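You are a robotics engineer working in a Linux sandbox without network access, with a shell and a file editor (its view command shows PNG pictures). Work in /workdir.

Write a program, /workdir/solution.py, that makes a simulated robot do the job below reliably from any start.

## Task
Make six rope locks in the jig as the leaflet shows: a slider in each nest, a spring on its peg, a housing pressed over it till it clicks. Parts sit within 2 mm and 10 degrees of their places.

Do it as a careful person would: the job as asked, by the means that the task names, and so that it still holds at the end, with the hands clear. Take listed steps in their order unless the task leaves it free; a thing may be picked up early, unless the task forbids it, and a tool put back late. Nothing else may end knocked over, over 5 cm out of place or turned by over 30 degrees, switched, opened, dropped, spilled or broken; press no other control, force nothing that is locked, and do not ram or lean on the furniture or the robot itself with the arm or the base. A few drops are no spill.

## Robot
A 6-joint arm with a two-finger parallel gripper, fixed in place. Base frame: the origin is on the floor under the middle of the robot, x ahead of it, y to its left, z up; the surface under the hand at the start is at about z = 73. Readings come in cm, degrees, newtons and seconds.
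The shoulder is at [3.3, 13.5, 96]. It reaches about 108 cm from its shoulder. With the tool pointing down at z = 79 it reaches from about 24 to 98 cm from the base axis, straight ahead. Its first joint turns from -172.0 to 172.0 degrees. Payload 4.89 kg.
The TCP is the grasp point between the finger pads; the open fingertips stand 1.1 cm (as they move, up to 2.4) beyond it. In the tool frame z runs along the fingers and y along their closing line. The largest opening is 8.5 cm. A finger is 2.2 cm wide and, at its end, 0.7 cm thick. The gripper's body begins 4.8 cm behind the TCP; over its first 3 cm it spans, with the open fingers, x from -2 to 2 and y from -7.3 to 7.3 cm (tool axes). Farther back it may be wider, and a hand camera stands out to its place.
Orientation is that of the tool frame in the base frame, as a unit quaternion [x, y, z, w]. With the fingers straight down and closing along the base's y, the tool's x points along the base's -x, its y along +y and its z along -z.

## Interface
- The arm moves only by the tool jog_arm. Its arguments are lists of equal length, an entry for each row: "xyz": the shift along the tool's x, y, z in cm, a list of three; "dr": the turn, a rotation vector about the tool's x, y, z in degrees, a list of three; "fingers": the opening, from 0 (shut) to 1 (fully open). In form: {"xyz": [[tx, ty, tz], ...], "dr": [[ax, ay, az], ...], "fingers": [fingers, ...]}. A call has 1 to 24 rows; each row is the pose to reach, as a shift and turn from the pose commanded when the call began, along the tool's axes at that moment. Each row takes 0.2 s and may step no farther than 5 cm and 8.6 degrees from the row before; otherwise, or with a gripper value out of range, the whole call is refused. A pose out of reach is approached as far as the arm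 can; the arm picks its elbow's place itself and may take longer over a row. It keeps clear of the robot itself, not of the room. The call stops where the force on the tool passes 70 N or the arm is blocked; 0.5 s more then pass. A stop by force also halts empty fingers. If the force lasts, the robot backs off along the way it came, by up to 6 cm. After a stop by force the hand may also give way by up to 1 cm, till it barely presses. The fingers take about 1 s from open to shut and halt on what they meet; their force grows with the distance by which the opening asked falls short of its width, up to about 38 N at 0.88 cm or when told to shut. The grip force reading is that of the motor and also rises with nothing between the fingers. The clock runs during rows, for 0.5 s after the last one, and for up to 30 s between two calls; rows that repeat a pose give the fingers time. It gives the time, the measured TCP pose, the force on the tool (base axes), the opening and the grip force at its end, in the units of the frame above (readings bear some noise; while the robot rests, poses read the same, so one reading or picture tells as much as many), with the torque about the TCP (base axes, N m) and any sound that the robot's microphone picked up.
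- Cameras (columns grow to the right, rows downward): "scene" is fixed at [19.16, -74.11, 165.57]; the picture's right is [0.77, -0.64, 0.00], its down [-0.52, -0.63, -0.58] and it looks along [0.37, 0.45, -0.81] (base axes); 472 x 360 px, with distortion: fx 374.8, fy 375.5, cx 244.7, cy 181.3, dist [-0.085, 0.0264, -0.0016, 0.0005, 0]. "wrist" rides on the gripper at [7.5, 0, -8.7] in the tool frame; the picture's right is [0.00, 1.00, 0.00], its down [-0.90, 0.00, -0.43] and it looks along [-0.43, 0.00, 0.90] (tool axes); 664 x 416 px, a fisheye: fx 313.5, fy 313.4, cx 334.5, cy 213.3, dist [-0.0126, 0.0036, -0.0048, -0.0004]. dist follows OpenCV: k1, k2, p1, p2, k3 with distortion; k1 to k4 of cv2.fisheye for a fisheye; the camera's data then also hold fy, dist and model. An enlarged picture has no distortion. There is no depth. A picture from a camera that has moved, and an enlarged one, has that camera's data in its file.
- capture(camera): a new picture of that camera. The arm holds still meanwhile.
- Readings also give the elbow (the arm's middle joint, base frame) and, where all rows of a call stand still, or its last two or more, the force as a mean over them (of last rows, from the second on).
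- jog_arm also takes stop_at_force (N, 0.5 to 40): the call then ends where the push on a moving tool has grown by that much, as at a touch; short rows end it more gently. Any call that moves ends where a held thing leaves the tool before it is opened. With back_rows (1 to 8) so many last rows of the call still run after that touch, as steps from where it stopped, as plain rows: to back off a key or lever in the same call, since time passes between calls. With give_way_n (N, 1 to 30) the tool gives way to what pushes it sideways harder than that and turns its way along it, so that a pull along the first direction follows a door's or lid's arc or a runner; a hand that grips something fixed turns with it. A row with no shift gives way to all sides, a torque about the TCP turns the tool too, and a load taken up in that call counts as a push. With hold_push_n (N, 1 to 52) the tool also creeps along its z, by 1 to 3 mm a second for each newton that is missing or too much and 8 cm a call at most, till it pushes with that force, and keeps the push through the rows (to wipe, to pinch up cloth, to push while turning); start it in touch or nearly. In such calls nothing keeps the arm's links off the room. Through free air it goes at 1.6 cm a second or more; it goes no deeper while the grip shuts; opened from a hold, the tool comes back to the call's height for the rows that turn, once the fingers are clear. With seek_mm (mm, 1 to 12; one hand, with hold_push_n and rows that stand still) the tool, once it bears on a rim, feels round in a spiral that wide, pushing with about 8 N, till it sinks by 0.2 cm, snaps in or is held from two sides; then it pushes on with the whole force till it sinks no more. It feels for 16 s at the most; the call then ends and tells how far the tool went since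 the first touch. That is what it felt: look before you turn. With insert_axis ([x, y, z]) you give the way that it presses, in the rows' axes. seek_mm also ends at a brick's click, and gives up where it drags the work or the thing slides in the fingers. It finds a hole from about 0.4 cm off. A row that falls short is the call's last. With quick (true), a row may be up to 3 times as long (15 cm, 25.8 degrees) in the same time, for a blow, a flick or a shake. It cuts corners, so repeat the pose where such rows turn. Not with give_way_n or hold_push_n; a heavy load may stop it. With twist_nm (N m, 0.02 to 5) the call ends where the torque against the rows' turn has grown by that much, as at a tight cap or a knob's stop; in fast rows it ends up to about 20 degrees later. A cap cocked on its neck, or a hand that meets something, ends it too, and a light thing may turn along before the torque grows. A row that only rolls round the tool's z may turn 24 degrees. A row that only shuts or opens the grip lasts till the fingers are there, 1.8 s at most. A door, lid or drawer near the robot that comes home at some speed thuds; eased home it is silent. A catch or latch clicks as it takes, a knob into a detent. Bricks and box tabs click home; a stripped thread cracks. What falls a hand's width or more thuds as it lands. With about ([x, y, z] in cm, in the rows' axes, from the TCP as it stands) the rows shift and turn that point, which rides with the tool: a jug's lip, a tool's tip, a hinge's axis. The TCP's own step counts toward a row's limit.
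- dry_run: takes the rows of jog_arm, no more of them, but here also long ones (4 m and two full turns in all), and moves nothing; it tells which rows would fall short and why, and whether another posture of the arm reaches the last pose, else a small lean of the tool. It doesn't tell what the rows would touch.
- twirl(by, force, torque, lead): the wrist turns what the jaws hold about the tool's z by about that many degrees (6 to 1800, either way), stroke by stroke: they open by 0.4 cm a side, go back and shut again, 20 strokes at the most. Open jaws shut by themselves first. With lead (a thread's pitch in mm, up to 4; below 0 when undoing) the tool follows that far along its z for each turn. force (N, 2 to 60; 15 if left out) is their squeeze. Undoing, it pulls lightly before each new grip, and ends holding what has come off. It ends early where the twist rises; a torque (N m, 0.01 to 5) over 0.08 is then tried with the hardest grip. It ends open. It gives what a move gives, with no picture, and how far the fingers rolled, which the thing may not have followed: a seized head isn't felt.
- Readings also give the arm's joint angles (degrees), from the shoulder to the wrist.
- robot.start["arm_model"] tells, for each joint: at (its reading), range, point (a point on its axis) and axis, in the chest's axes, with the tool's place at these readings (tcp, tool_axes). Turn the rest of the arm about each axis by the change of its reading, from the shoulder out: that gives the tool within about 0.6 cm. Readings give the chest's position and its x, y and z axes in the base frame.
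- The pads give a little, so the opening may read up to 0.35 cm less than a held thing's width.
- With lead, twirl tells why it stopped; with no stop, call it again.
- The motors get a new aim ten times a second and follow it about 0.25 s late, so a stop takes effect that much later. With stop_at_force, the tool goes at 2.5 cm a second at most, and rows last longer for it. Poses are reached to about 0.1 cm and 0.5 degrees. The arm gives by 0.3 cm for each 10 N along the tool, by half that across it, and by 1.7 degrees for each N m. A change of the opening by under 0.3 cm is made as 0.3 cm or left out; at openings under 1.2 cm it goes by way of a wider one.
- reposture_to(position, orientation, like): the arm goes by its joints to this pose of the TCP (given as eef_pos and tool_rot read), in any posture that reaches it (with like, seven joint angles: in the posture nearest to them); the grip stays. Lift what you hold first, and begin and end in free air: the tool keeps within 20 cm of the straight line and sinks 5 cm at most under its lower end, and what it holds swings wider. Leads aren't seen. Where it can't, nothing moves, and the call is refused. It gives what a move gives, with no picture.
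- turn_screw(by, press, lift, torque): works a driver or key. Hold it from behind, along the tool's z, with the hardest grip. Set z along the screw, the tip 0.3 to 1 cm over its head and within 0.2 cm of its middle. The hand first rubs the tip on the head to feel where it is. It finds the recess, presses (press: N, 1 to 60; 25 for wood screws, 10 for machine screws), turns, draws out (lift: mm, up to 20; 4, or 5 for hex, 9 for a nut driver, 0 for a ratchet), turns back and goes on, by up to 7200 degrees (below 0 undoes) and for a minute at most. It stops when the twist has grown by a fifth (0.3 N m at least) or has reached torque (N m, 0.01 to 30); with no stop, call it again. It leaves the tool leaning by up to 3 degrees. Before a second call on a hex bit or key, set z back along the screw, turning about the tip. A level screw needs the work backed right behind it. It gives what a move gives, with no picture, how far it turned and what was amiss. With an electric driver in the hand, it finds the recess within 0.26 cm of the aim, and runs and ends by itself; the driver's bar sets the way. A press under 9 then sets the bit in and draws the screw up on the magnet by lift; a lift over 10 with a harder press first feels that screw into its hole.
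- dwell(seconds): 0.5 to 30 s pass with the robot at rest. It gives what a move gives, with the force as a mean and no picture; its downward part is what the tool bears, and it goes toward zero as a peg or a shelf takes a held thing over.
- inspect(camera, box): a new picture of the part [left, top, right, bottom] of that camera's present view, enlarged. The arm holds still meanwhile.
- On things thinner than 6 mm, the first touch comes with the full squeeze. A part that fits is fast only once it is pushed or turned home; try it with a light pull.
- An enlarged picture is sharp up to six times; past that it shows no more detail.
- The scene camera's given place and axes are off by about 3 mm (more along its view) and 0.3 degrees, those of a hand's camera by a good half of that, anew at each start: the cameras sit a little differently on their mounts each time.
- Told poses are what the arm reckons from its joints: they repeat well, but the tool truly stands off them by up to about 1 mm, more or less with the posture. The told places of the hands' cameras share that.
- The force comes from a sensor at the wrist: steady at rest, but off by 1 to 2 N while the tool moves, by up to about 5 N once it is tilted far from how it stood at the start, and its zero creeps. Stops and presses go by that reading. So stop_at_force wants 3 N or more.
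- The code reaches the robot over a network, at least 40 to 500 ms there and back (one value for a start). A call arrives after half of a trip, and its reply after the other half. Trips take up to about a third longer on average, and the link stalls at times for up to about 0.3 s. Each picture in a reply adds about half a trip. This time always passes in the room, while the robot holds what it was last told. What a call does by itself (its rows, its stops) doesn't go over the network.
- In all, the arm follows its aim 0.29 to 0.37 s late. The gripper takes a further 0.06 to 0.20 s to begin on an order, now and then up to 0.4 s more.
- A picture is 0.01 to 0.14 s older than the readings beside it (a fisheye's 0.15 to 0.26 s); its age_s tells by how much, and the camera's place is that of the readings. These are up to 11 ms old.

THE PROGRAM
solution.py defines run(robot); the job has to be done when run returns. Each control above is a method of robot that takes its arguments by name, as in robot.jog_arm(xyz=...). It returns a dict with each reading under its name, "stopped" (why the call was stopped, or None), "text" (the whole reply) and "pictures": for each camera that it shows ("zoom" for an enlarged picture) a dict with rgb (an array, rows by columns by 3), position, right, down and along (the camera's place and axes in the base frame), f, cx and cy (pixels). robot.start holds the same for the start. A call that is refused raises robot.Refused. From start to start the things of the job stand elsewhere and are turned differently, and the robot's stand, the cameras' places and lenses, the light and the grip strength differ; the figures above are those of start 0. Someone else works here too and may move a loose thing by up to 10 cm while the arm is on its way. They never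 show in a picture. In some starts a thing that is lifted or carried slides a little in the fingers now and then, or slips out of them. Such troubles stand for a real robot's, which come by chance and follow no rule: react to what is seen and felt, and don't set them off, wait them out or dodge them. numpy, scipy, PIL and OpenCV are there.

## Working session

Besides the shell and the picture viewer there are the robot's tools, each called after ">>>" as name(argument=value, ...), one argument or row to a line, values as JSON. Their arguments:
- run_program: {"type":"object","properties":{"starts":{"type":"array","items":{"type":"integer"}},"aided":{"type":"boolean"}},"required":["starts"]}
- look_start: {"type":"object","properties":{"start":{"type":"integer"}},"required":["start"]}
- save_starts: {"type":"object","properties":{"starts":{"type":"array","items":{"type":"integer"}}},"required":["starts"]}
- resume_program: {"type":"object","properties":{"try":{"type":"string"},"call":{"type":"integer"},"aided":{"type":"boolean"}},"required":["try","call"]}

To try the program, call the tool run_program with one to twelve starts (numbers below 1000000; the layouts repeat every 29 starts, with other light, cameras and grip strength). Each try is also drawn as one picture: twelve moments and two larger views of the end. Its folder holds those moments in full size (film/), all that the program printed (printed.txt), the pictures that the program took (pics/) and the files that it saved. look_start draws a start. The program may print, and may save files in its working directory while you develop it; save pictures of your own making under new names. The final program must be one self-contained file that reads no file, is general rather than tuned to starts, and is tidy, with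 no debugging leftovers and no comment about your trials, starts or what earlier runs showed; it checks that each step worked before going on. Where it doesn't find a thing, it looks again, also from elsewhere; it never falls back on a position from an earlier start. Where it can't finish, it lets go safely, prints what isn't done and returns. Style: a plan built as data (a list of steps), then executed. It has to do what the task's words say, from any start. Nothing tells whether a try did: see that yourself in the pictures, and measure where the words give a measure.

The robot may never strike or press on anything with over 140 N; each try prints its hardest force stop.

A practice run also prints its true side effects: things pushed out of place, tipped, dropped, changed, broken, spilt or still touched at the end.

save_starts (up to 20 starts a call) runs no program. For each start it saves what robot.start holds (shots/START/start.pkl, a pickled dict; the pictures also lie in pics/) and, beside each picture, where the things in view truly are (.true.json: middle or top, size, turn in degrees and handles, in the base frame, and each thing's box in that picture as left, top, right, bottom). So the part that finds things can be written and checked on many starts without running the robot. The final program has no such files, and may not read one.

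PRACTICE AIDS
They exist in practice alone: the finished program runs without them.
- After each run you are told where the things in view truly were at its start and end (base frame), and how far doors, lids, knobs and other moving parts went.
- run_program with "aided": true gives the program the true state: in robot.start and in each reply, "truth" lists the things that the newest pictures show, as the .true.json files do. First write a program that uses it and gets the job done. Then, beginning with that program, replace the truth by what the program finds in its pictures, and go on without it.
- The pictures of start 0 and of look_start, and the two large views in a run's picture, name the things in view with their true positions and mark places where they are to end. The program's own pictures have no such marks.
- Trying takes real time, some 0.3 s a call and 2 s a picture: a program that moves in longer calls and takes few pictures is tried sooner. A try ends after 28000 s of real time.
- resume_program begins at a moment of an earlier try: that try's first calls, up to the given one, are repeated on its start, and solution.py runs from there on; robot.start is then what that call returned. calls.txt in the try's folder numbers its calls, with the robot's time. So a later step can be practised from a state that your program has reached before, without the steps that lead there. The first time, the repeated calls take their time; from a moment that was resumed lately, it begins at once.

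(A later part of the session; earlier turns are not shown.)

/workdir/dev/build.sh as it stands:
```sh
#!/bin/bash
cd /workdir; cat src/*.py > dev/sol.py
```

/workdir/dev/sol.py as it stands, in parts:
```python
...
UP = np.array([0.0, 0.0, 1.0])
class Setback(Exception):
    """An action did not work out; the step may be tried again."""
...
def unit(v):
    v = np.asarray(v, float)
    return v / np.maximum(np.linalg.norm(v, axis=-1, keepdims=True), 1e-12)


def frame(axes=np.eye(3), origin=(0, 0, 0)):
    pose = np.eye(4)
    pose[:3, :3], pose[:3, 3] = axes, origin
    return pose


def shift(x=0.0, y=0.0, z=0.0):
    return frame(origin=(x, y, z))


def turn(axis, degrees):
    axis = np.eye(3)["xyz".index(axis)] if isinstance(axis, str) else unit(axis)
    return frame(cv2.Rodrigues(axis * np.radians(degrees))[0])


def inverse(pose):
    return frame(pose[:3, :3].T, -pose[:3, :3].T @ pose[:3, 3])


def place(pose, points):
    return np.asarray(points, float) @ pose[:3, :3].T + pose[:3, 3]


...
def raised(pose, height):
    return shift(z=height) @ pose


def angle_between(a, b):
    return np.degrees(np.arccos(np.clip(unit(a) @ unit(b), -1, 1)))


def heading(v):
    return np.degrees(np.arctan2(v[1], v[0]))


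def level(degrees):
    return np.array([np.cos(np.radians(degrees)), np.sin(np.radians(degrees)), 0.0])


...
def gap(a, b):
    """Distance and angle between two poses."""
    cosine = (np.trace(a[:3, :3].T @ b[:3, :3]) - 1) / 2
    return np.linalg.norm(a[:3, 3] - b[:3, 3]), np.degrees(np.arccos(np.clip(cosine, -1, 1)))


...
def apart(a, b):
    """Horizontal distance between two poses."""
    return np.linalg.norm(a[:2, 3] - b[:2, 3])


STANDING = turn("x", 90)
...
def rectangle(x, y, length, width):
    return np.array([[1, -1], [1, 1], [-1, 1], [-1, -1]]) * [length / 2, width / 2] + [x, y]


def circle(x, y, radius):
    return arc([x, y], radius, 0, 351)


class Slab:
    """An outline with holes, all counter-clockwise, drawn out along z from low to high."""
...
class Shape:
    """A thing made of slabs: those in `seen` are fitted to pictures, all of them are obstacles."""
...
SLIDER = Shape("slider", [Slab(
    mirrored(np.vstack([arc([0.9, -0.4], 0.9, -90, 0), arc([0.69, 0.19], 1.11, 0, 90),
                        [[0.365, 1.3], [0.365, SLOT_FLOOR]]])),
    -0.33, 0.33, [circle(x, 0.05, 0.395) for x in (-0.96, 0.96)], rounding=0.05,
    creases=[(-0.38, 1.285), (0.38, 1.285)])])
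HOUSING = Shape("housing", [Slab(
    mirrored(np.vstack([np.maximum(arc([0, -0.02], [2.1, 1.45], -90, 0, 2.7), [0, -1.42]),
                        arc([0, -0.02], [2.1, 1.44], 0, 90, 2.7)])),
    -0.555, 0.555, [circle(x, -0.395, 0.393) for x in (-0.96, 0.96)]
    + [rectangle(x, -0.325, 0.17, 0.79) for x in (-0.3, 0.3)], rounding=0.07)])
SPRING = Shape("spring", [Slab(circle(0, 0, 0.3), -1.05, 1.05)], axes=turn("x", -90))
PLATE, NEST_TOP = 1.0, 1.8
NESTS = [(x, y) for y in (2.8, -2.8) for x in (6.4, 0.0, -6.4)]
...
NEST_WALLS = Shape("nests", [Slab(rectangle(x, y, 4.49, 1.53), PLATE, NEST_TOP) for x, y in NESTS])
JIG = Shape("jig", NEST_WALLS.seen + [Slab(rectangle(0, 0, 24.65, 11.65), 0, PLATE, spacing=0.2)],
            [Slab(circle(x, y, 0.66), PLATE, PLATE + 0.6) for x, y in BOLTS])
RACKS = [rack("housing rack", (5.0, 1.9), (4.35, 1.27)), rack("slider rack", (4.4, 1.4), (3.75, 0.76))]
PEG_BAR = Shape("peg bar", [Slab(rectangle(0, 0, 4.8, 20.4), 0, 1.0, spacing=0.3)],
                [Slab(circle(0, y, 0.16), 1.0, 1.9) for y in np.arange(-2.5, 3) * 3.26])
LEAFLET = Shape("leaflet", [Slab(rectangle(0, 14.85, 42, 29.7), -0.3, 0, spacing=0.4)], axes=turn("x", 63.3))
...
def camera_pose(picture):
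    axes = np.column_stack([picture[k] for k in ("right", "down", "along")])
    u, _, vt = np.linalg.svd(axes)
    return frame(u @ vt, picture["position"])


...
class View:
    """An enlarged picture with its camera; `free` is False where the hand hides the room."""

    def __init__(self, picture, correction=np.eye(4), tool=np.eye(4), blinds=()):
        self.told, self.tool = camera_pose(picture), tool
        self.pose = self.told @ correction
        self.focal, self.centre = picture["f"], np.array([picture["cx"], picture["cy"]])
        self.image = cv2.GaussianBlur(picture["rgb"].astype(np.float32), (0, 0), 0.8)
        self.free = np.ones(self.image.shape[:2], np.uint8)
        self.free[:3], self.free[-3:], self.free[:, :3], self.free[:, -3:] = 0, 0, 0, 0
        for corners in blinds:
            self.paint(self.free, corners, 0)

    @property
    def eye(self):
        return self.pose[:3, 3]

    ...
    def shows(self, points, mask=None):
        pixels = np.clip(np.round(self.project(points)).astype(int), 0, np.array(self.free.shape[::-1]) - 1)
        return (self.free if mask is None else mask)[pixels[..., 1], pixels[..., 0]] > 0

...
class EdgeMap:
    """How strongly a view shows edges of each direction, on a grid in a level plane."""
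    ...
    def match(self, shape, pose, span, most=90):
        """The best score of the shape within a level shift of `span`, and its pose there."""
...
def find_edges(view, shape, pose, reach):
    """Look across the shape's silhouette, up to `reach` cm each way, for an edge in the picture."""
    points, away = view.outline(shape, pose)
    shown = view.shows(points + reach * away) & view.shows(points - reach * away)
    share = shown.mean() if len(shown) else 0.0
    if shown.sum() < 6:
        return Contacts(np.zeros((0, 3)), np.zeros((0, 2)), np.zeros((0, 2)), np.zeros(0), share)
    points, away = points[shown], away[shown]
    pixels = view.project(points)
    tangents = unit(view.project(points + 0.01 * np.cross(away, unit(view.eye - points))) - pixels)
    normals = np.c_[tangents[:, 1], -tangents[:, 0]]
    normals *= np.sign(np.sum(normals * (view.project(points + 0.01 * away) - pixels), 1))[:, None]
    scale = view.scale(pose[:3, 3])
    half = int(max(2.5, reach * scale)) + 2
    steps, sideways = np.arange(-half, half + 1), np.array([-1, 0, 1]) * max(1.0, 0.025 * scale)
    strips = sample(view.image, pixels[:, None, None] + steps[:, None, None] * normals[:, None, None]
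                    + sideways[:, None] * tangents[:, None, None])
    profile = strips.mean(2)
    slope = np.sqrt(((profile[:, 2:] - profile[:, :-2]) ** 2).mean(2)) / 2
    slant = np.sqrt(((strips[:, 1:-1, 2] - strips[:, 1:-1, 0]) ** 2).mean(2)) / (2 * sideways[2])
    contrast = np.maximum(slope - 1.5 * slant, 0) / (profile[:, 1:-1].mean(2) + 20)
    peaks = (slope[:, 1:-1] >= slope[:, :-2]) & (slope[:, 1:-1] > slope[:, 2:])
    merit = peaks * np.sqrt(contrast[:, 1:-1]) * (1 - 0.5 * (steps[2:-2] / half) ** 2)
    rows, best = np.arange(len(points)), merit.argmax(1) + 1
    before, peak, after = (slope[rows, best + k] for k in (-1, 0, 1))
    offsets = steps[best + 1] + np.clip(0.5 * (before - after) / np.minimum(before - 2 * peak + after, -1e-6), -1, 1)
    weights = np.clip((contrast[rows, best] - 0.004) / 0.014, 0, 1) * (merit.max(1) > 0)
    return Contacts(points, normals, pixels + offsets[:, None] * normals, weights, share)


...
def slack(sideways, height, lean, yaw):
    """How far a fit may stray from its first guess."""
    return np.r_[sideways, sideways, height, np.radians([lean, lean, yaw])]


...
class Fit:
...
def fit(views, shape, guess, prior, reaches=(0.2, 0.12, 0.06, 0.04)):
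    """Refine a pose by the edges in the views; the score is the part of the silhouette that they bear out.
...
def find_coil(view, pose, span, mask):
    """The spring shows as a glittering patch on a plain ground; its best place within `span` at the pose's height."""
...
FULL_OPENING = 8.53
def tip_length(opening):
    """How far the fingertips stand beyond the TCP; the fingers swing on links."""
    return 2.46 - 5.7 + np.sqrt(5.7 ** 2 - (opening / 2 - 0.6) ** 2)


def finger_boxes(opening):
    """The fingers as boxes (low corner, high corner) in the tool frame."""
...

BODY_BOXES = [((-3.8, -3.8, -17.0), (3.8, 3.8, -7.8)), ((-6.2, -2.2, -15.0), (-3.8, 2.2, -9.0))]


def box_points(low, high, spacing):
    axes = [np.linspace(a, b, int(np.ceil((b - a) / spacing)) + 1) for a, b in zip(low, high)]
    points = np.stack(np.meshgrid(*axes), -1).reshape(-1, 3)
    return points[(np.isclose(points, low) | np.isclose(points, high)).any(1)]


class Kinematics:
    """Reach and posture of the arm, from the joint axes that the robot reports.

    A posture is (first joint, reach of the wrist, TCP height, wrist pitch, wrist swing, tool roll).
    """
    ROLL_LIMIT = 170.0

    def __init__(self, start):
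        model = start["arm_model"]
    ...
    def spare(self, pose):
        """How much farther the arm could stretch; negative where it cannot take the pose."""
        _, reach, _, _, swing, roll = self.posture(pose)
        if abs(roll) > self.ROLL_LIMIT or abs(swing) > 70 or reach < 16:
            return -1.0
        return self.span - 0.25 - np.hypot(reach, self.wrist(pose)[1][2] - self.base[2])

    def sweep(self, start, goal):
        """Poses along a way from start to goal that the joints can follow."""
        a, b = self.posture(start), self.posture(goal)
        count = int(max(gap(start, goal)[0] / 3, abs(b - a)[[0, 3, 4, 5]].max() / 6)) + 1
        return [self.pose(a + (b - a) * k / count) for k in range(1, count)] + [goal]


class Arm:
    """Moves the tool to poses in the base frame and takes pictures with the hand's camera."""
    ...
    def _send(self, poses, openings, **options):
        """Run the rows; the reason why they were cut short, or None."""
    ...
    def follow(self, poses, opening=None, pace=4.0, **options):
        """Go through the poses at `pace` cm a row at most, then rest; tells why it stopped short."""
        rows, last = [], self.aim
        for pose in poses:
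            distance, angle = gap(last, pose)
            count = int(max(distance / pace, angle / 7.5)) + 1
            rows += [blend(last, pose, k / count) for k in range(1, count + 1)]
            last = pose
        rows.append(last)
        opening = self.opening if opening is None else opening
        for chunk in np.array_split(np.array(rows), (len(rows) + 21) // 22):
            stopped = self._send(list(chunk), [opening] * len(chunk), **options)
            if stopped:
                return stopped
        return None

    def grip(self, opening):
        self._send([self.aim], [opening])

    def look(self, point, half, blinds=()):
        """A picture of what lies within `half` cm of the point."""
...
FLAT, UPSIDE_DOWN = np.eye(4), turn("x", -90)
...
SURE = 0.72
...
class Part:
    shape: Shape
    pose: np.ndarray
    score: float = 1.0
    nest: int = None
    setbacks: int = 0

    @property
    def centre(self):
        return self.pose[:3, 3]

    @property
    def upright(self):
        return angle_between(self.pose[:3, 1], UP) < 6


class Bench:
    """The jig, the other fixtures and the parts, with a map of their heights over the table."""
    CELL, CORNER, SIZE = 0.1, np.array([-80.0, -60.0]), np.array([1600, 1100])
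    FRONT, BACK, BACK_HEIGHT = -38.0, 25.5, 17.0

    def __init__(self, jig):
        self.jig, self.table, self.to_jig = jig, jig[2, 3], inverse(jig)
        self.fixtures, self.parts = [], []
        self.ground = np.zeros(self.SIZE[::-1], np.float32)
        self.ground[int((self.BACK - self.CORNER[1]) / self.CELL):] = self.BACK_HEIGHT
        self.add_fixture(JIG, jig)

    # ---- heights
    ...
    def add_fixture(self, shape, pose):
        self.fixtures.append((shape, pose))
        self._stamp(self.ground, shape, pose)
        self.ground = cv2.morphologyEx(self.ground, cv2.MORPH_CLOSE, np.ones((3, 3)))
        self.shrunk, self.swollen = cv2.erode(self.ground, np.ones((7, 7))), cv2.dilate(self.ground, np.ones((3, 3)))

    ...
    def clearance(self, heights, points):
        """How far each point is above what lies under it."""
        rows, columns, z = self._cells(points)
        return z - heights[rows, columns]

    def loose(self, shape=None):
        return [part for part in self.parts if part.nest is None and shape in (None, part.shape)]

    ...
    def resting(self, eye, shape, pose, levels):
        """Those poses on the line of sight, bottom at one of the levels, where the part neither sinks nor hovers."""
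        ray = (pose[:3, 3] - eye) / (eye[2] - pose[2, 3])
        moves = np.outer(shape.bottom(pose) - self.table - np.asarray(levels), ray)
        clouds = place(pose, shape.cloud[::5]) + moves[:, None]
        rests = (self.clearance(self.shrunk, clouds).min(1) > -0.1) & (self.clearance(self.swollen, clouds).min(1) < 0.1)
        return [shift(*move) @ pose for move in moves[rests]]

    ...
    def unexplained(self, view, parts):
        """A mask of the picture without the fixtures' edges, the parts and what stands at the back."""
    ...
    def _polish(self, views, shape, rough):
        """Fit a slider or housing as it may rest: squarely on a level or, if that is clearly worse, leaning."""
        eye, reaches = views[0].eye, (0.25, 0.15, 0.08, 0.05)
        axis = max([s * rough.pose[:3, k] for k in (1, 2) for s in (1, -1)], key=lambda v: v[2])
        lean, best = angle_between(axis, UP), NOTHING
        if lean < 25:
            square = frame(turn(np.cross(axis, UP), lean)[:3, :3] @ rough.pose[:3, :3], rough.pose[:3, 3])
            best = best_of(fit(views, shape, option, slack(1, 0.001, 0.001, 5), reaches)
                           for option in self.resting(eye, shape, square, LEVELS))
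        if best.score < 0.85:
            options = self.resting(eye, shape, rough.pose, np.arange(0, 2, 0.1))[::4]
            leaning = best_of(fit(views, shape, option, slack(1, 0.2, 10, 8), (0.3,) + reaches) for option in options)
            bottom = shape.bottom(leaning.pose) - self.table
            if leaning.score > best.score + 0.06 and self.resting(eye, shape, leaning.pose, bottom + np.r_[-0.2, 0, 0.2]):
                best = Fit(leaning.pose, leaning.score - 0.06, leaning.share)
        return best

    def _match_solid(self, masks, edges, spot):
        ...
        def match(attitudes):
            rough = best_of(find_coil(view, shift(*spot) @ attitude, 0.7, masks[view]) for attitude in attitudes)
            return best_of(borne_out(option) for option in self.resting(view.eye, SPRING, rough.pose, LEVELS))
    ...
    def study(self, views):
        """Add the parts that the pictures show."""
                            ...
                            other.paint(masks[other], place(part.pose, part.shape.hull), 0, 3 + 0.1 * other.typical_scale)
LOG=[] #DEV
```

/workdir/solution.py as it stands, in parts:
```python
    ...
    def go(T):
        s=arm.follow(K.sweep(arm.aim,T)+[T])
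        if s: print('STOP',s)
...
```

View /tmp/m.png

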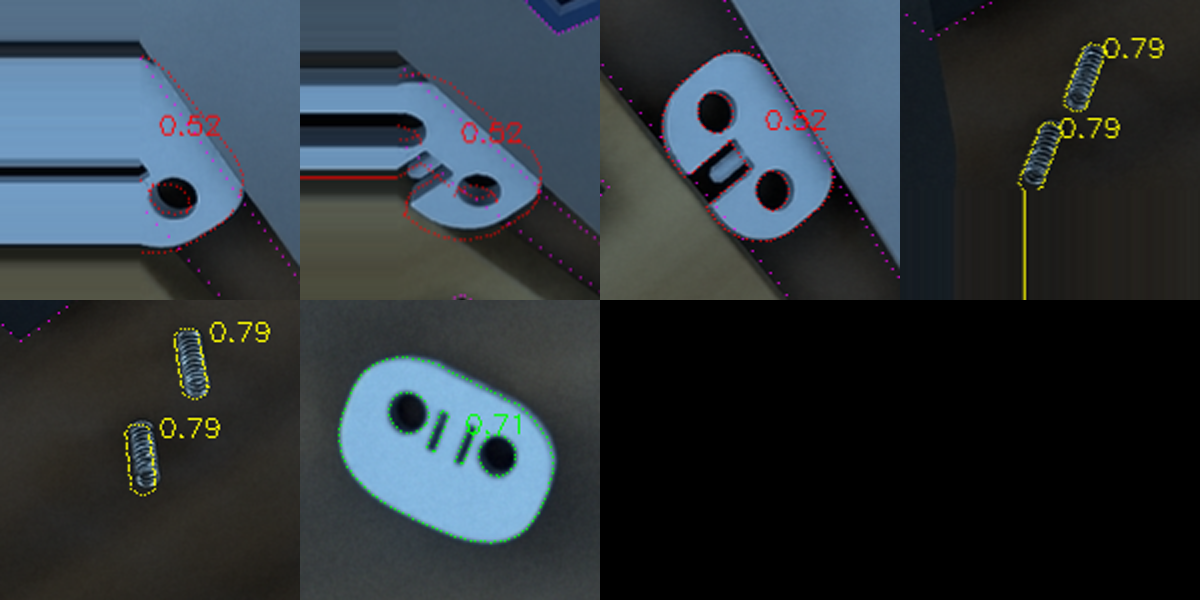

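```bash
cd /workdir; python3 - <<'E'
p='src/20_vision.py'; s=open(p).read()
s=s.replace('''    """An enlarged picture with its camera; `free` is False where the hand hides the room."""

    def __init__(self, picture, correction=np.eye(4), tool=np.eye(4), blinds=()):
        self.told, self.tool = camera_pose(picture), tool
''','''    """An enlarged picture with its camera; `free` is 0 where the hand hides the room.

    `screen` may be set to a test of which points lie behind a fixture for a given eye.
    """

    def __init__(self, picture, correction=np.eye(4), tool=np.eye(4), blinds=()):
        self.told, self.tool, self.screen = camera_pose(picture), tool, None
''')
s=s.replace('''    share = shown.mean() if len(shown) else 0.0
''','''    if view.screen:
        shown &= ~view.screen(view.eye, points)
    share = shown.mean() if len(shown) else 0.0
''')
open(p,'w').write(s)

p='src/10_shapes.py'; s=open(p).read()
s=s.replace('''JIG = Shape("jig"''','''NEST = Shape("nest", [Slab(rectangle(0, 0, 4.49, 1.53), PLATE, NEST_TOP)])
JIG = Shape("jig"''')
open(p,'w').write(s)

p='src/30_arm.py'; s=open(p).read()
s=s.replace('''BODY_BOXES = [((-3.8, -3.8, -17.0), (3.8, 3.8, -7.8)), ((-6.2, -2.2, -15.0), (-3.8, 2.2, -9.0))]
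''','''BODY_BOXES = [((-3.8, -3.8, -22.0), (3.8, 3.8, -7.8)), ((-6.2, -2.2, -15.0), (-3.8, 2.2, -9.0)),
              ((3.8, -1.8, -12.0), (9.7, 1.8, -7.0))]
''')
s=s.replace('''class Kinematics:''','''@lru_cache
def hand_points(opening):
    """Points on the slim ends of the fingers, and on the bulkier rest of the hand with its camera."""
    boxes = finger_boxes(opening)
    return (np.vstack([box_points(*box, 0.3) for box in boxes[0:2] + boxes[4:6]]),
            np.vstack([box_points(*box, 1.3) for box in boxes[2:4] + boxes[6:8] + BODY_BOXES]))


WRIST_UNDERSIDE = np.array([(x, y, -np.sqrt(36 - x * x - y * y))
                            for x, y in itertools.product(np.linspace(-6, 6, 10), repeat=2) if x * x + y * y < 36])


class Kinematics:''')
s=s.replace('''        if abs(roll) > self.ROLL_LIMIT or abs(swing) > 70 or reach < 16:
            return -1.0
        return self.span - 0.25 - np.hypot(reach, self.wrist(pose)[1][2] - self.base[2])
''','''        rise = self.wrist(pose)[1][2] - self.base[2]
        if abs(roll) > self.ROLL_LIMIT or abs(swing) > 70 or reach < (26 if rise < -7 else 19.5):
            return -1.0
        return self.span - 0.25 - np.hypot(reach, rise)

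    def lifted(self, pose, height):
        """The pose with its TCP at least that high, drawn in as far as the arm's length demands."""
        if pose[2, 3] >= height:
            return pose
        posture = self.posture(pose)
        posture[2] = height
        while self.spare(self.pose(posture)) < 0 and posture[1] > 40:
            posture[1] -= 1
        return self.pose(posture)
''')
a=s.index("        rows.append(last)\n"); b=s.index("    def grip(")
s=s[:a]+'''        opening = self.opening if opening is None else opening
        for chunk in np.array_split(np.array(rows), (len(rows) + 22) // 23):
            stopped = self._send([*chunk, chunk[-1]], [opening] * (len(chunk) + 1), **options)
            distance, angle = gap(chunk[-1], self.pose)
            if not stopped and (distance > 1 + 0.06 * np.linalg.norm(self.force) or angle > 5):
                stopped, self.aim = "the pose is out of reach", self.pose
            if stopped:
                return stopped
        return None

'''+s[b:]
open(p,'w').write(s.rstrip()+"\n")

p='src/40_bench.py'; s=open(p).read()
s=s.replace('''    nest: int = None
    setbacks: int = 0
''','''    nest: int = None
''')
s=s.replace("return angle_between(self.pose[:3, 1], UP) < 6","return angle_between(self.pose[:3, 1], UP) < 3")
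s=s.replace('''    FRONT, BACK, BACK_HEIGHT = -38.0, 25.5, 17.0
''','''    FRONT, BACK = -38.0, 25.5
    BACKDROP = ((BACK, 17.0), (32.0, 90.0))
''')
s=s.replace('''        self.ground[int((self.BACK - self.CORNER[1]) / self.CELL):] = self.BACK_HEIGHT
''','''        for depth, height in self.BACKDROP:
            self.ground[int((depth - self.CORNER[1]) / self.CELL):] = height
''')
s=s.replace('''    def loose(self''','''    def screen(self, eye, points):
        """Which points a fixture hides from the eye."""
        rays = (eye - points) / (eye[2] - points[:, 2:])
        along = points + rays * np.array([0.05, 0.3, 0.6, 0.9, 1.3])[:, None, None]
        return (self.clearance(self.shrunk, along) < 0).any(0)

    def loose(self''')
s=s.replace('''            bottom = shape.bottom(leaning.pose) - self.table
            if leaning.score > best.score + 0.06 and self.resting(eye, shape, leaning.pose, bottom + np.r_[-0.2, 0, 0.2]):
                best = Fit(leaning.pose, leaning.score - 0.06, leaning.share)
        return best
''','''            if leaning.score > best.score + (0.06 if self._propped(eye, shape, leaning.pose) else 0.25):
                best = Fit(leaning.pose, leaning.score - 0.06, leaning.share)
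        return best

    def _propped(self, eye, shape, pose):
        """Whether a fixture can hold the part in this leaning pose."""
        bottom, around = shape.bottom(pose), place(pose, 1.15 * shape.cloud[::5])
        prop = (around[:, 2] - self.clearance(self.swollen, around)).max()
        return prop > bottom + 0.1 and bool(self.resting(eye, shape, pose, bottom - self.table + np.r_[-0.2, 0, 0.2]))
''')
s=s.replace('''LOG=[] #DEV
''','''
    def refit(self, part, view):
        """Find a loose part again, resting as before near its place; tells whether the picture bears it out."""
        mask = self.unexplained(view, [other for other in self.parts if other is not part])
        if part.shape is SPRING:
            found, least = find_coil(view, part.pose, 0.7, mask), 0.35
        else:
            square = max(abs(part.pose[2, 1:3])) > 0.9999
            rough = EdgeMap(view, part.centre[2], 0.1, mask).match(part.shape, part.pose, 0.7)[1]
            found = fit([view], part.shape, rough, slack(1, 0.001, 0.001, 5) if square else slack(1, 0.1, 3, 5),
                        (0.2, 0.15, 0.1, 0.06, 0.04))
            least = 0.55
        bottom = part.shape.bottom(found.pose) - self.table
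        note('refit',part.shape.name,found.score,found.share,apart(found.pose,part.pose)) #DEV
        if found.score < least or found.share < 0.5 or not (
                self.resting(view.eye, part.shape, found.pose, bottom + np.r_[-0.2, 0, 0.2]) or part.score > SURE):
            return False
        part.pose = found.pose
        return True

    def review(self, views):
        """Forget the loose parts within sight, then find what is there now."""
        self.parts = [part for part in self.parts if part.nest is not None
                      or sum(view.shows(place(part.pose, part.shape.hull)).all() for view in views) < 2]
        self.study(views)
LOG=[] #DEV
def note(*a): pass #DEV
''')
open(p,'w').write(s)
E
cat > src/50_planner.py <<'E'


# ---------------------------------------------------------------- grasps and ways

STANDOFF = 5.0
BITE = {SLIDER: 1.2, SPRING: 0.7, HOUSING: 1.3}
PARKING = sorted(itertools.product(range(-32, 33, 4), range(-27, -10, 4)), key=lambda s: np.hypot(s[0], 2 * (s[1] + 13)))


def thickness(shape):
    return round(2 * shape.half[2], 2)


def top_hold(shape):
    """The part's pose in the tool frame when it is held from above, ready to be fitted."""
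    depth = tip_length(thickness(shape)) - BITE[shape] + shape.half[1]
    return shift(z=depth) @ turn("z", 90 if shape is SPRING else 0) @ turn("x", -90)


def tool_axes(closing, tilt):
    """The tool pointing down, then tilted about its closing line; the camera is on top for a positive tilt."""
    down = unit(closing * closing[2] - UP)
    return frame(np.column_stack([np.cross(closing, down), closing, down])) @ turn("y", tilt)


RAISING_HOLD = inverse(shift(0, 2.2, 1.5) @ tool_axes(np.array([-1.0, 0, 0]), 55))


@dataclass
class Grasp:
    """The tool's pose as the fingers close, the part's pose in the tool frame, and where the part is to go."""
    tool: np.ndarray
    hold: np.ndarray
    width: float
    opening: float
    goal: np.ndarray = None

    @property
    def standoff(self):
        return self.tool @ shift(z=-STANDOFF)


class Planner:
    """Chooses poses and ways for the hand among the things on the bench, leaving out those in `without`."""

    def __init__(self, bench, arm, without=(), failed=()):
        self.bench, self.arm, self.kinematics, self.failed = bench, arm, arm.kinematics, failed
        heights = bench.heights(without)
        self.fine, self.coarse = (cv2.dilate(heights, np.ones((n, n))) for n in (5, 15))

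    # ---- room

    def _bulk_clearance(self, heights, tool, opening):
        wrist = (self.kinematics.wrist(tool)[:, None] + WRIST_UNDERSIDE).reshape(-1, 3)
        return self.bench.clearance(heights, np.vstack([place(tool, hand_points(round(opening, 1))[1]), wrist])).min()

    def roomy(self, tool, opening):
        """Whether the arm reaches the pose with room for all but the fingers' ends."""
        return self.kinematics.spare(tool) > 0 and self._bulk_clearance(self.coarse, tool, opening) > 0.8

    def admits(self, tool, width, opening):
        """Whether the hand can come in along its fingers, work them between the two openings and rise."""
        stations = [(tool, width), (tool, opening)] + [(tool @ shift(z=-back), opening) for back in (1, 2.5)]
        return (all(self.bench.clearance(self.fine, place(pose, hand_points(round(at, 1))[0])).min() > 0.07
                    for pose, at in stations)
                and all(self.roomy(pose, opening) for pose in (tool, tool @ shift(z=-STANDOFF), raised(tool, 3))))

    def admits_fitting(self, shape, seat):
        """Whether a part can be brought down onto its seat and let go there."""
        over_nest = place(raised(seat, NEST_TOP - PLATE + 0.1), shape.cloud[::5])
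        return (self.admits(seat @ inverse(top_hold(shape)), thickness(shape), thickness(shape) + 1.0)
                and (shape is not SLIDER or self.bench.clearance(self.fine, over_nest).min() > 0))

    def way(self, goal, opening, load=np.zeros((0, 3))):
        """Poses that lead from where the tool is to the goal, over everything; `load` is what it holds."""
        start, ceiling = self.arm.aim, np.maximum(self.coarse, 3.0)
        ends = np.vstack([hand_points(round(opening, 1))[0][::5], load])
        for height in self.bench.table + np.array([0, 10, 12, 15, 19, 24, 30, 38]):
            up, over = (self.kinematics.lifted(pose, height) for pose in (start, goal))
            poses = self.kinematics.sweep(up, over)
            if all(self.kinematics.spare(pose) > -0.2 and self._bulk_clearance(ceiling, pose, opening) > 1.5
                   and self.bench.clearance(ceiling, place(pose, ends)).min() > 1.0 for pose in [up] + poses):
                return [up] + poses + [goal]
        raise Setback("there is no free way")

    def vantage(self, point, distance, bearing=0.0, tilts=(0, 10, 20, 30, 45, -10, -25)):
        """A pose whose camera sees the point from that far; the bearing counts from the arm's own direction."""
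        facing = heading(point - self.kinematics.base) + bearing
        for tilt, slant in itertools.product(tilts, (20, 10)):
            axes = (turn("z", facing) @ turn("y", 180 - tilt))[:3, :3]
            ray = level(facing) * np.sin(np.radians(slant + tilt)) - UP * np.cos(np.radians(slant + tilt))
            pose = frame(axes, point - ray * distance - axes @ self.arm.mount[:3, 3])
            if self.kinematics.spare(pose) > 0.5 and self._bulk_clearance(self.coarse, pose, FULL_OPENING) > 3:
                return pose
        return None

    # ---- grasps

    def _effort(self, tool):
        """A cost for turning the hand and for repeating a grasp that has failed."""
        repeats = sum(distance < 2.5 and angle < 20 for distance, angle in (gap(tool, old) for old in self.failed))
        return 0.004 * gap(tool, self.arm.aim)[1] + 6 * repeats

    def top_grasp(self, part):
        """A grasp from straight above with which an upright part can be fitted, or None."""
        hold, width = top_hold(part.shape), thickness(part.shape)
        tools = [part.pose @ turn("y", yaw) @ inverse(hold) for yaw in range(0, 360, 15 if part.shape is SPRING else 180)]
        for play, tool in itertools.product((1.2, 0.8), sorted(tools, key=self._effort) if part.upright else ()):
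            if self._effort(tool) < 12 and self.admits(tool, width, width + play):
                return Grasp(tool, hold, width, width + play)
        return None

    @staticmethod
    def _twists(part):
        """Poses into which the closing jaws may turn the part, with a cost for each."""
        if part.shape is SPRING:
            ways = [turn("y", yaw) for yaw in range(0, 180, 12)] if part.upright else [np.eye(4), turn("z", 180)]
            return [(part.pose @ way, 0) for way in ways]
        axis = "y" if abs(part.pose[2, 1]) > 0.9 else "z"
        return [(part.pose @ turn(axis, twist), 0.15 * abs(twist)) for twist in (0, 12, -12, 24, -24)]

    def _attitudes(self, part):
        """Tool directions for moving a part, each with the attitude in which it can then be set down."""
        standing = abs(part.pose[2, 1]) > 0.9
        for (pose, cost), k, side in itertools.product(self._twists(part), range(3), (1, -1)):
            closing = side * pose[:3, k]
            if abs(closing[2]) > 0.45 or (part.shape is SPRING and k):
                continue
            extra = cost + 3 * abs(closing[2]) + (1.5 if k == (0 if standing else 1) else 0)
            for tilt in (0, 15, -15, 25, -25, 35, -35, 45, 55, 62):
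                axes = tool_axes(closing, tilt)
                for attitude, detour in ((STANDING, 0), (FLAT, 10), (turn("y", 180), 10)):
                    there = attitude[:3, :3] @ pose[:3, :3].T @ axes[:3, :3]
                    fitting = (standing or not cost) if attitude is STANDING else not (part.upright or part.shape is SPRING)
                    if fitting and abs(there[2, 1]) < 0.1 and there[2, 2] < -0.45 and there[2, 0] > -0.62:
                        yield pose, axes, attitude, extra + detour + 0.02 * abs(tilt)

    def _bites(self, part, pose, axes, attitude):
        """Places for the pads on the part, for one direction of the tool, with a cost for each."""
        shape, turning = part.shape, axes[:3, :3]
        cloud = (shape.cloud @ pose[:3, :3].T) @ turning
        low, high = cloud[:, 1].min(), cloud[:, 1].max()
        patch = cloud[(cloud[:, 1] > high - 0.03) | (cloud[:, 1] < low + 0.03)]
        extent = 2 * abs((shape.hull @ part.pose[:3, :3].T) @ turning[:, 1] - (low + high) / 2).max()
        tip, middle = tip_length(high - low), turning[:, 1] * (low + high) / 2
        corners = np.array([(x, y * (at / 2 + 0.8), tip_length(at))
                            for x in (-1.1, 1.1) for y in (-1, 1) for at in (high - low, extent + 1.0)])
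        rise = shape.bottom(pose) - pose[2, 3] - (corners @ turning.T)[:, 2].min()
        sideways, vertical = turning @ [1, 0, 0], -turning[2] * [1, 0, 1]
        across, upward = unit(sideways - turning @ unit(vertical) * (sideways @ turning @ unit(vertical))), -turning @ unit(vertical)
        for height, aside in itertools.product((0.12, 0.25, 0.5, 0.9, 1.4, 1.9), np.arange(-1.8, 1.81, 0.2)):
            origin = middle + across * (aside - tip * across @ turning[:, 2])
            origin = origin + upward * (rise + height - origin[2]) / upward[2]
            on_pad = patch - origin @ turning
            bite = np.minimum(tip - on_pad[:, 2], 1.1 - abs(on_pad[:, 0]))
            tool = frame(turning, pose[:3, 3] + origin)
            hold = inverse(tool) @ pose
            spare = place(attitude @ inverse(hold), corners)[:, 2].min() - shape.bottom(attitude)
            if bite.max() > 0.18 and spare > 0.1:
                cost = 0.4 * (height < 0.2) + 0.8 * (spare < 0.22) + 0.1 * abs(aside) - 8 * np.clip(bite, 0, 0.5).mean()
                for play, extra in ((1.0, 0), (0.65, 1.5)):
                    yield cost + extra, Grasp(tool, hold, high - low, extent + play)

    def moving_grasp(self, part, most=np.inf):
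        """A grasp that takes the part to a free spot, upright if it can be done, or None."""
        ranked = []
        for pose, axes, attitude, cost in self._attitudes(part):
            rough = shift(*part.centre) @ axes @ shift(z=-2.0)
            if cost < most and self.roomy(raised(rough, 0.5), 3.0):
                ranked.append((cost + self._effort(rough), pose, axes, attitude))
        ranked.sort(key=lambda entry: entry[0])
        best, least = None, np.inf
        for cost, pose, axes, attitude in ranked:
            if cost - 4 > least:
                break
            for extra, grasp in sorted(self._bites(part, pose, axes, attitude), key=lambda entry: entry[0])[:60]:
                if cost + extra < least and self.admits(grasp.tool, grasp.width, grasp.opening):
                    grasp.goal = self.parking(part.shape, grasp, attitude)
                    if grasp.goal is not None:
                        best, least = grasp, cost + extra
                    break
        return best

    def parking(self, shape, grasp, attitude):
        """A pose on a free spot where the held part can be set down, and taken again as its next step needs."""
        disc = np.vstack([np.c_[circle(0, 0, radius), np.zeros(40)] for radius in (0.1, 1.3, 2.6, 3.8)])
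        follow_up = top_hold(shape) if attitude[2, 1] > 0.9 else RAISING_HOLD
        for spot in PARKING:
            ground = self.bench.jig @ shift(*spot, -shape.bottom(attitude))
            if self.bench.clearance(self.coarse, place(self.bench.jig @ shift(*spot), disc)).min() < -0.1:
                continue
            goals = [ground @ turn("z", yaw) @ attitude for yaw in range(0, 360, 30)]
            for goal in sorted(goals, key=lambda pose: abs(self.kinematics.posture(pose @ inverse(grasp.hold))[5])):
                sides = [goal @ turn("y", yaw) @ inverse(follow_up) for yaw in (0, 180)]
                if (self.admits(raised(goal @ inverse(grasp.hold), 0.1), grasp.width, grasp.opening)
                        and any(tool[2, 2] < 0 and self.roomy(tool, 5.0) for tool in sides)):
                    return goal
        return None
E
bash dev/build.sh; cat > dev/plan.py <<'E'
import sys,time,pickle; sys.path.insert(0,'/workdir/dev')
from sol import *
np.set_printoptions(precision=2,suppress=True,linewidth=200)
class Fake:
    def __init__(s,n): s.start=pickle.load(open(f'/workdir/shots/{n}/start.pkl','rb'))
SH={s.name:s for s in (SLIDER,SPRING,HOUSING,LEAFLET,PEG_BAR,*RACKS,JIG)}
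def load(s):
    jig,fx,parts=pickle.load(open(f'/tmp/bench{s}.pkl','rb')); B=Bench(jig)
    for n,p in fx[1:]: B.add_fixture(SH[n],p)
    B.parts=[Part(SH[n],p) for n,p in parts]; return B,Arm(Fake(s))
def desc(g):
    if g is None: return 'NONE'
    t=lambda T:np.degrees(np.arctan2(T[2,0],-T[2,2]))
    return f"t{t(g.tool):.0f}>{t(g.goal@inverse(g.hold)):.0f}{'U' if g.goal[2,1]>.9 else 'F'} w{g.width:.1f}/{g.opening:.1f}"
if __name__=='__main__':
  for s in map(int,sys.argv[1:]):
    B,arm=load(s); out=[]; t0=time.time()
    for p in B.parts:
        P=Planner(B,arm,[p])
        if P.top_grasp(p): continue
        t1=time.time(); g=P.moving_grasp(p); out.append(f"{p.shape.name[:2]}{angle_between(p.pose[:3,1],UP):.0f}:{desc(g)}"+(f"[{time.time()-t1:.0f}s]" if time.time()-t1>1.5 else ''))
    P=Planner(B,arm); bl=[(sh.name[:2],n) for sh,z in ((SLIDER,2.3),) for n,c in enumerate(NESTS) if not P.admits_fitting(sh,B.jig@shift(*c,z)@STANDING)]
    print(s,f'{time.time()-t0:.0f}s',' | '.join(out),len(bl))
E
python3 -c "
import sys; sys.path.insert(0,'dev')
from sol import *
print(inverse(RAISING_HOLD).round(2))"; OMP_NUM_THREADS=1 python3 dev/plan.py 0 1 2 3 4 5 6 7 8 9
```

```text
[[ 0.   -1.    0.    0.  ]
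 [-0.57  0.   -0.82  2.2 ]
 [ 0.82  0.   -0.57  1.5 ]
 [ 0.    0.    0.    1.  ]]
0 2s ho90:t-35>55U w4.2/5.2 | ho90:t-0>0F w4.2/5.2 | sl90:t0>0F w3.6/4.6 | ho90:t-35>55U w4.2/5.2 | ho90:t-25>-25F w4.2/5.2 | ho90:t-35>55U w4.2/5.2 | ho90:t0>0F w4.2/5.2 0
1 2s ho90:t0>0F w4.2/5.2 | ho90:t0>0F w2.8/3.8 | ho90:t-35>55U w4.2/5.2 | ho90:t-35>55U w4.2/5.2 | ho90:t55>-35U w4.2/5.2 | ho90:t55>-35U w4.2/5.2 | sp0:t-15>-15U w0.6/1.6 | sp0:t-15>-15U w0.6/1.6 2
2 2s sl90:t0>0F w2.6/3.6 | ho90:t0>0F w4.2/5.2 | ho90:t-35>55U w4.2/5.2 | ho90:t-35>55U w4.2/5.2 | sl76:t-35>41U w3.6/4.6 | ho90:t0>0F w4.2/5.2 | ho90:t-35>55U w4.2/5.2 | ho90:t55>-35U w4.2/5.2 | sp0:t-25>-25U w0.6/1.6 | sp0:t-25>-25U w0.6/1.6 | sp0:t-15>-15U w0.6/1.6 0
3 2s ho90:t0>-0F w2.8/3.8 | ho110:t0>-21F w4.2/5.2 | ho90:t0>-0F w4.2/5.2 | ho90:t-35>55U w4.2/5.2 | sl0:t-35>-35U w3.6/4.3 | sl0:t-35>-35U w3.6/4.6 | ho90:t-35>55U w4.2/5.2 | ho81:t45>-36U w4.2/5.2 | sp0:t-15>-15U w0.6/1.6 2
4 2s ho90:t0>0F w2.8/3.8 | ho90:t0>0F w4.2/5.2 | ho90:t0>0F w4.2/5.2 | ho90:t-35>55U w4.2/5.2 | ho90:t-35>55U w4.2/5.2 | sl0:t-25>-25U w0.7/1.7 | ho90:t-0>0F w4.2/5.2 | sp0:t-15>-15U w0.6/1.6 0
5 2s sl90:t0>0F w3.6/4.7 | ho90:t-35>55U w4.2/5.2 | ho90:t-15>-15F w4.2/5.2 | ho90:t-35>55U w4.2/5.2 | sl0:t-35>-35U w0.7/1.7 | ho90:t-35>55U w4.2/5.2 | ho90:t-0>-0F w4.2/5.2 | ho90:t-0>-0F w4.2/5.2 | sp0:t-15>-15U w0.6/1.6 | sp0:t-15>-15U w0.6/1.6 1
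6 2s ho90:t-0>-0F w4.2/5.2 | ho90:t-0>-0F w4.2/5.2 | ho90:t0>-0F w4.2/5.2 | sl0:t-15>-15U w3.6/4.6 | ho90:t0>-0F w4.2/5.2 | ho90:t-35>55U w4.2/5.2 | ho92:t-35>57U w4.2/5.2 | sp0:t-15>-15U w0.6/1.6 | sp0:t-25>-25U w0.6/1.6 1
7 3s ho90:t25>25F w4.2/5.2 | ho90:t55>55F w4.2/5.2 | ho89:t-35>54U w4.2/5.2 | ho90:t-35>55U w4.2/5.2 | ho90:t-35>55U w4.2/5.2 | sl0:t55>55U w0.7/1.7 | sl0:t-15>-15U w3.6/4.6 | ho93:t55>-38U w4.2/5.2 | sp0:t-25>-25U w0.6/1.6 | sp0:t-15>-15U w0.6/1.6 | sp0:t15>15U w0.6/1.6 2
8 3s ho90:t0>0F w4.2/5.2 | ho90:t-35>55U w4.2/5.2 | ho90:t-35>55U w4.2/5.2 | ho90:t-35>55U w4.2/5.2 | ho90:t-0>0F w4.2/5.2 | ho136:t-15>31F w4.2/5.2 | sp0:t-15>-15U w0.6/1.6 | sp0:t0>-0U w0.6/1.6 | sp0:t0>-0U w0.6/1.6 2
9 2s ho90:t-35>55U w4.2/5.2 | ho90:t-35>55U w4.2/5.2 | ho90:t0>-0F w4.2/5.2 | ho90:t-35>55U w4.2/5.2 | ho90:t-35>55U w4.2/5.2 | ho90:t-35>55U w4.2/5.2 | sp0:t-15>-15U w0.6/1.6 | sp0:t-25>-25U w0.6/1.6 0
```

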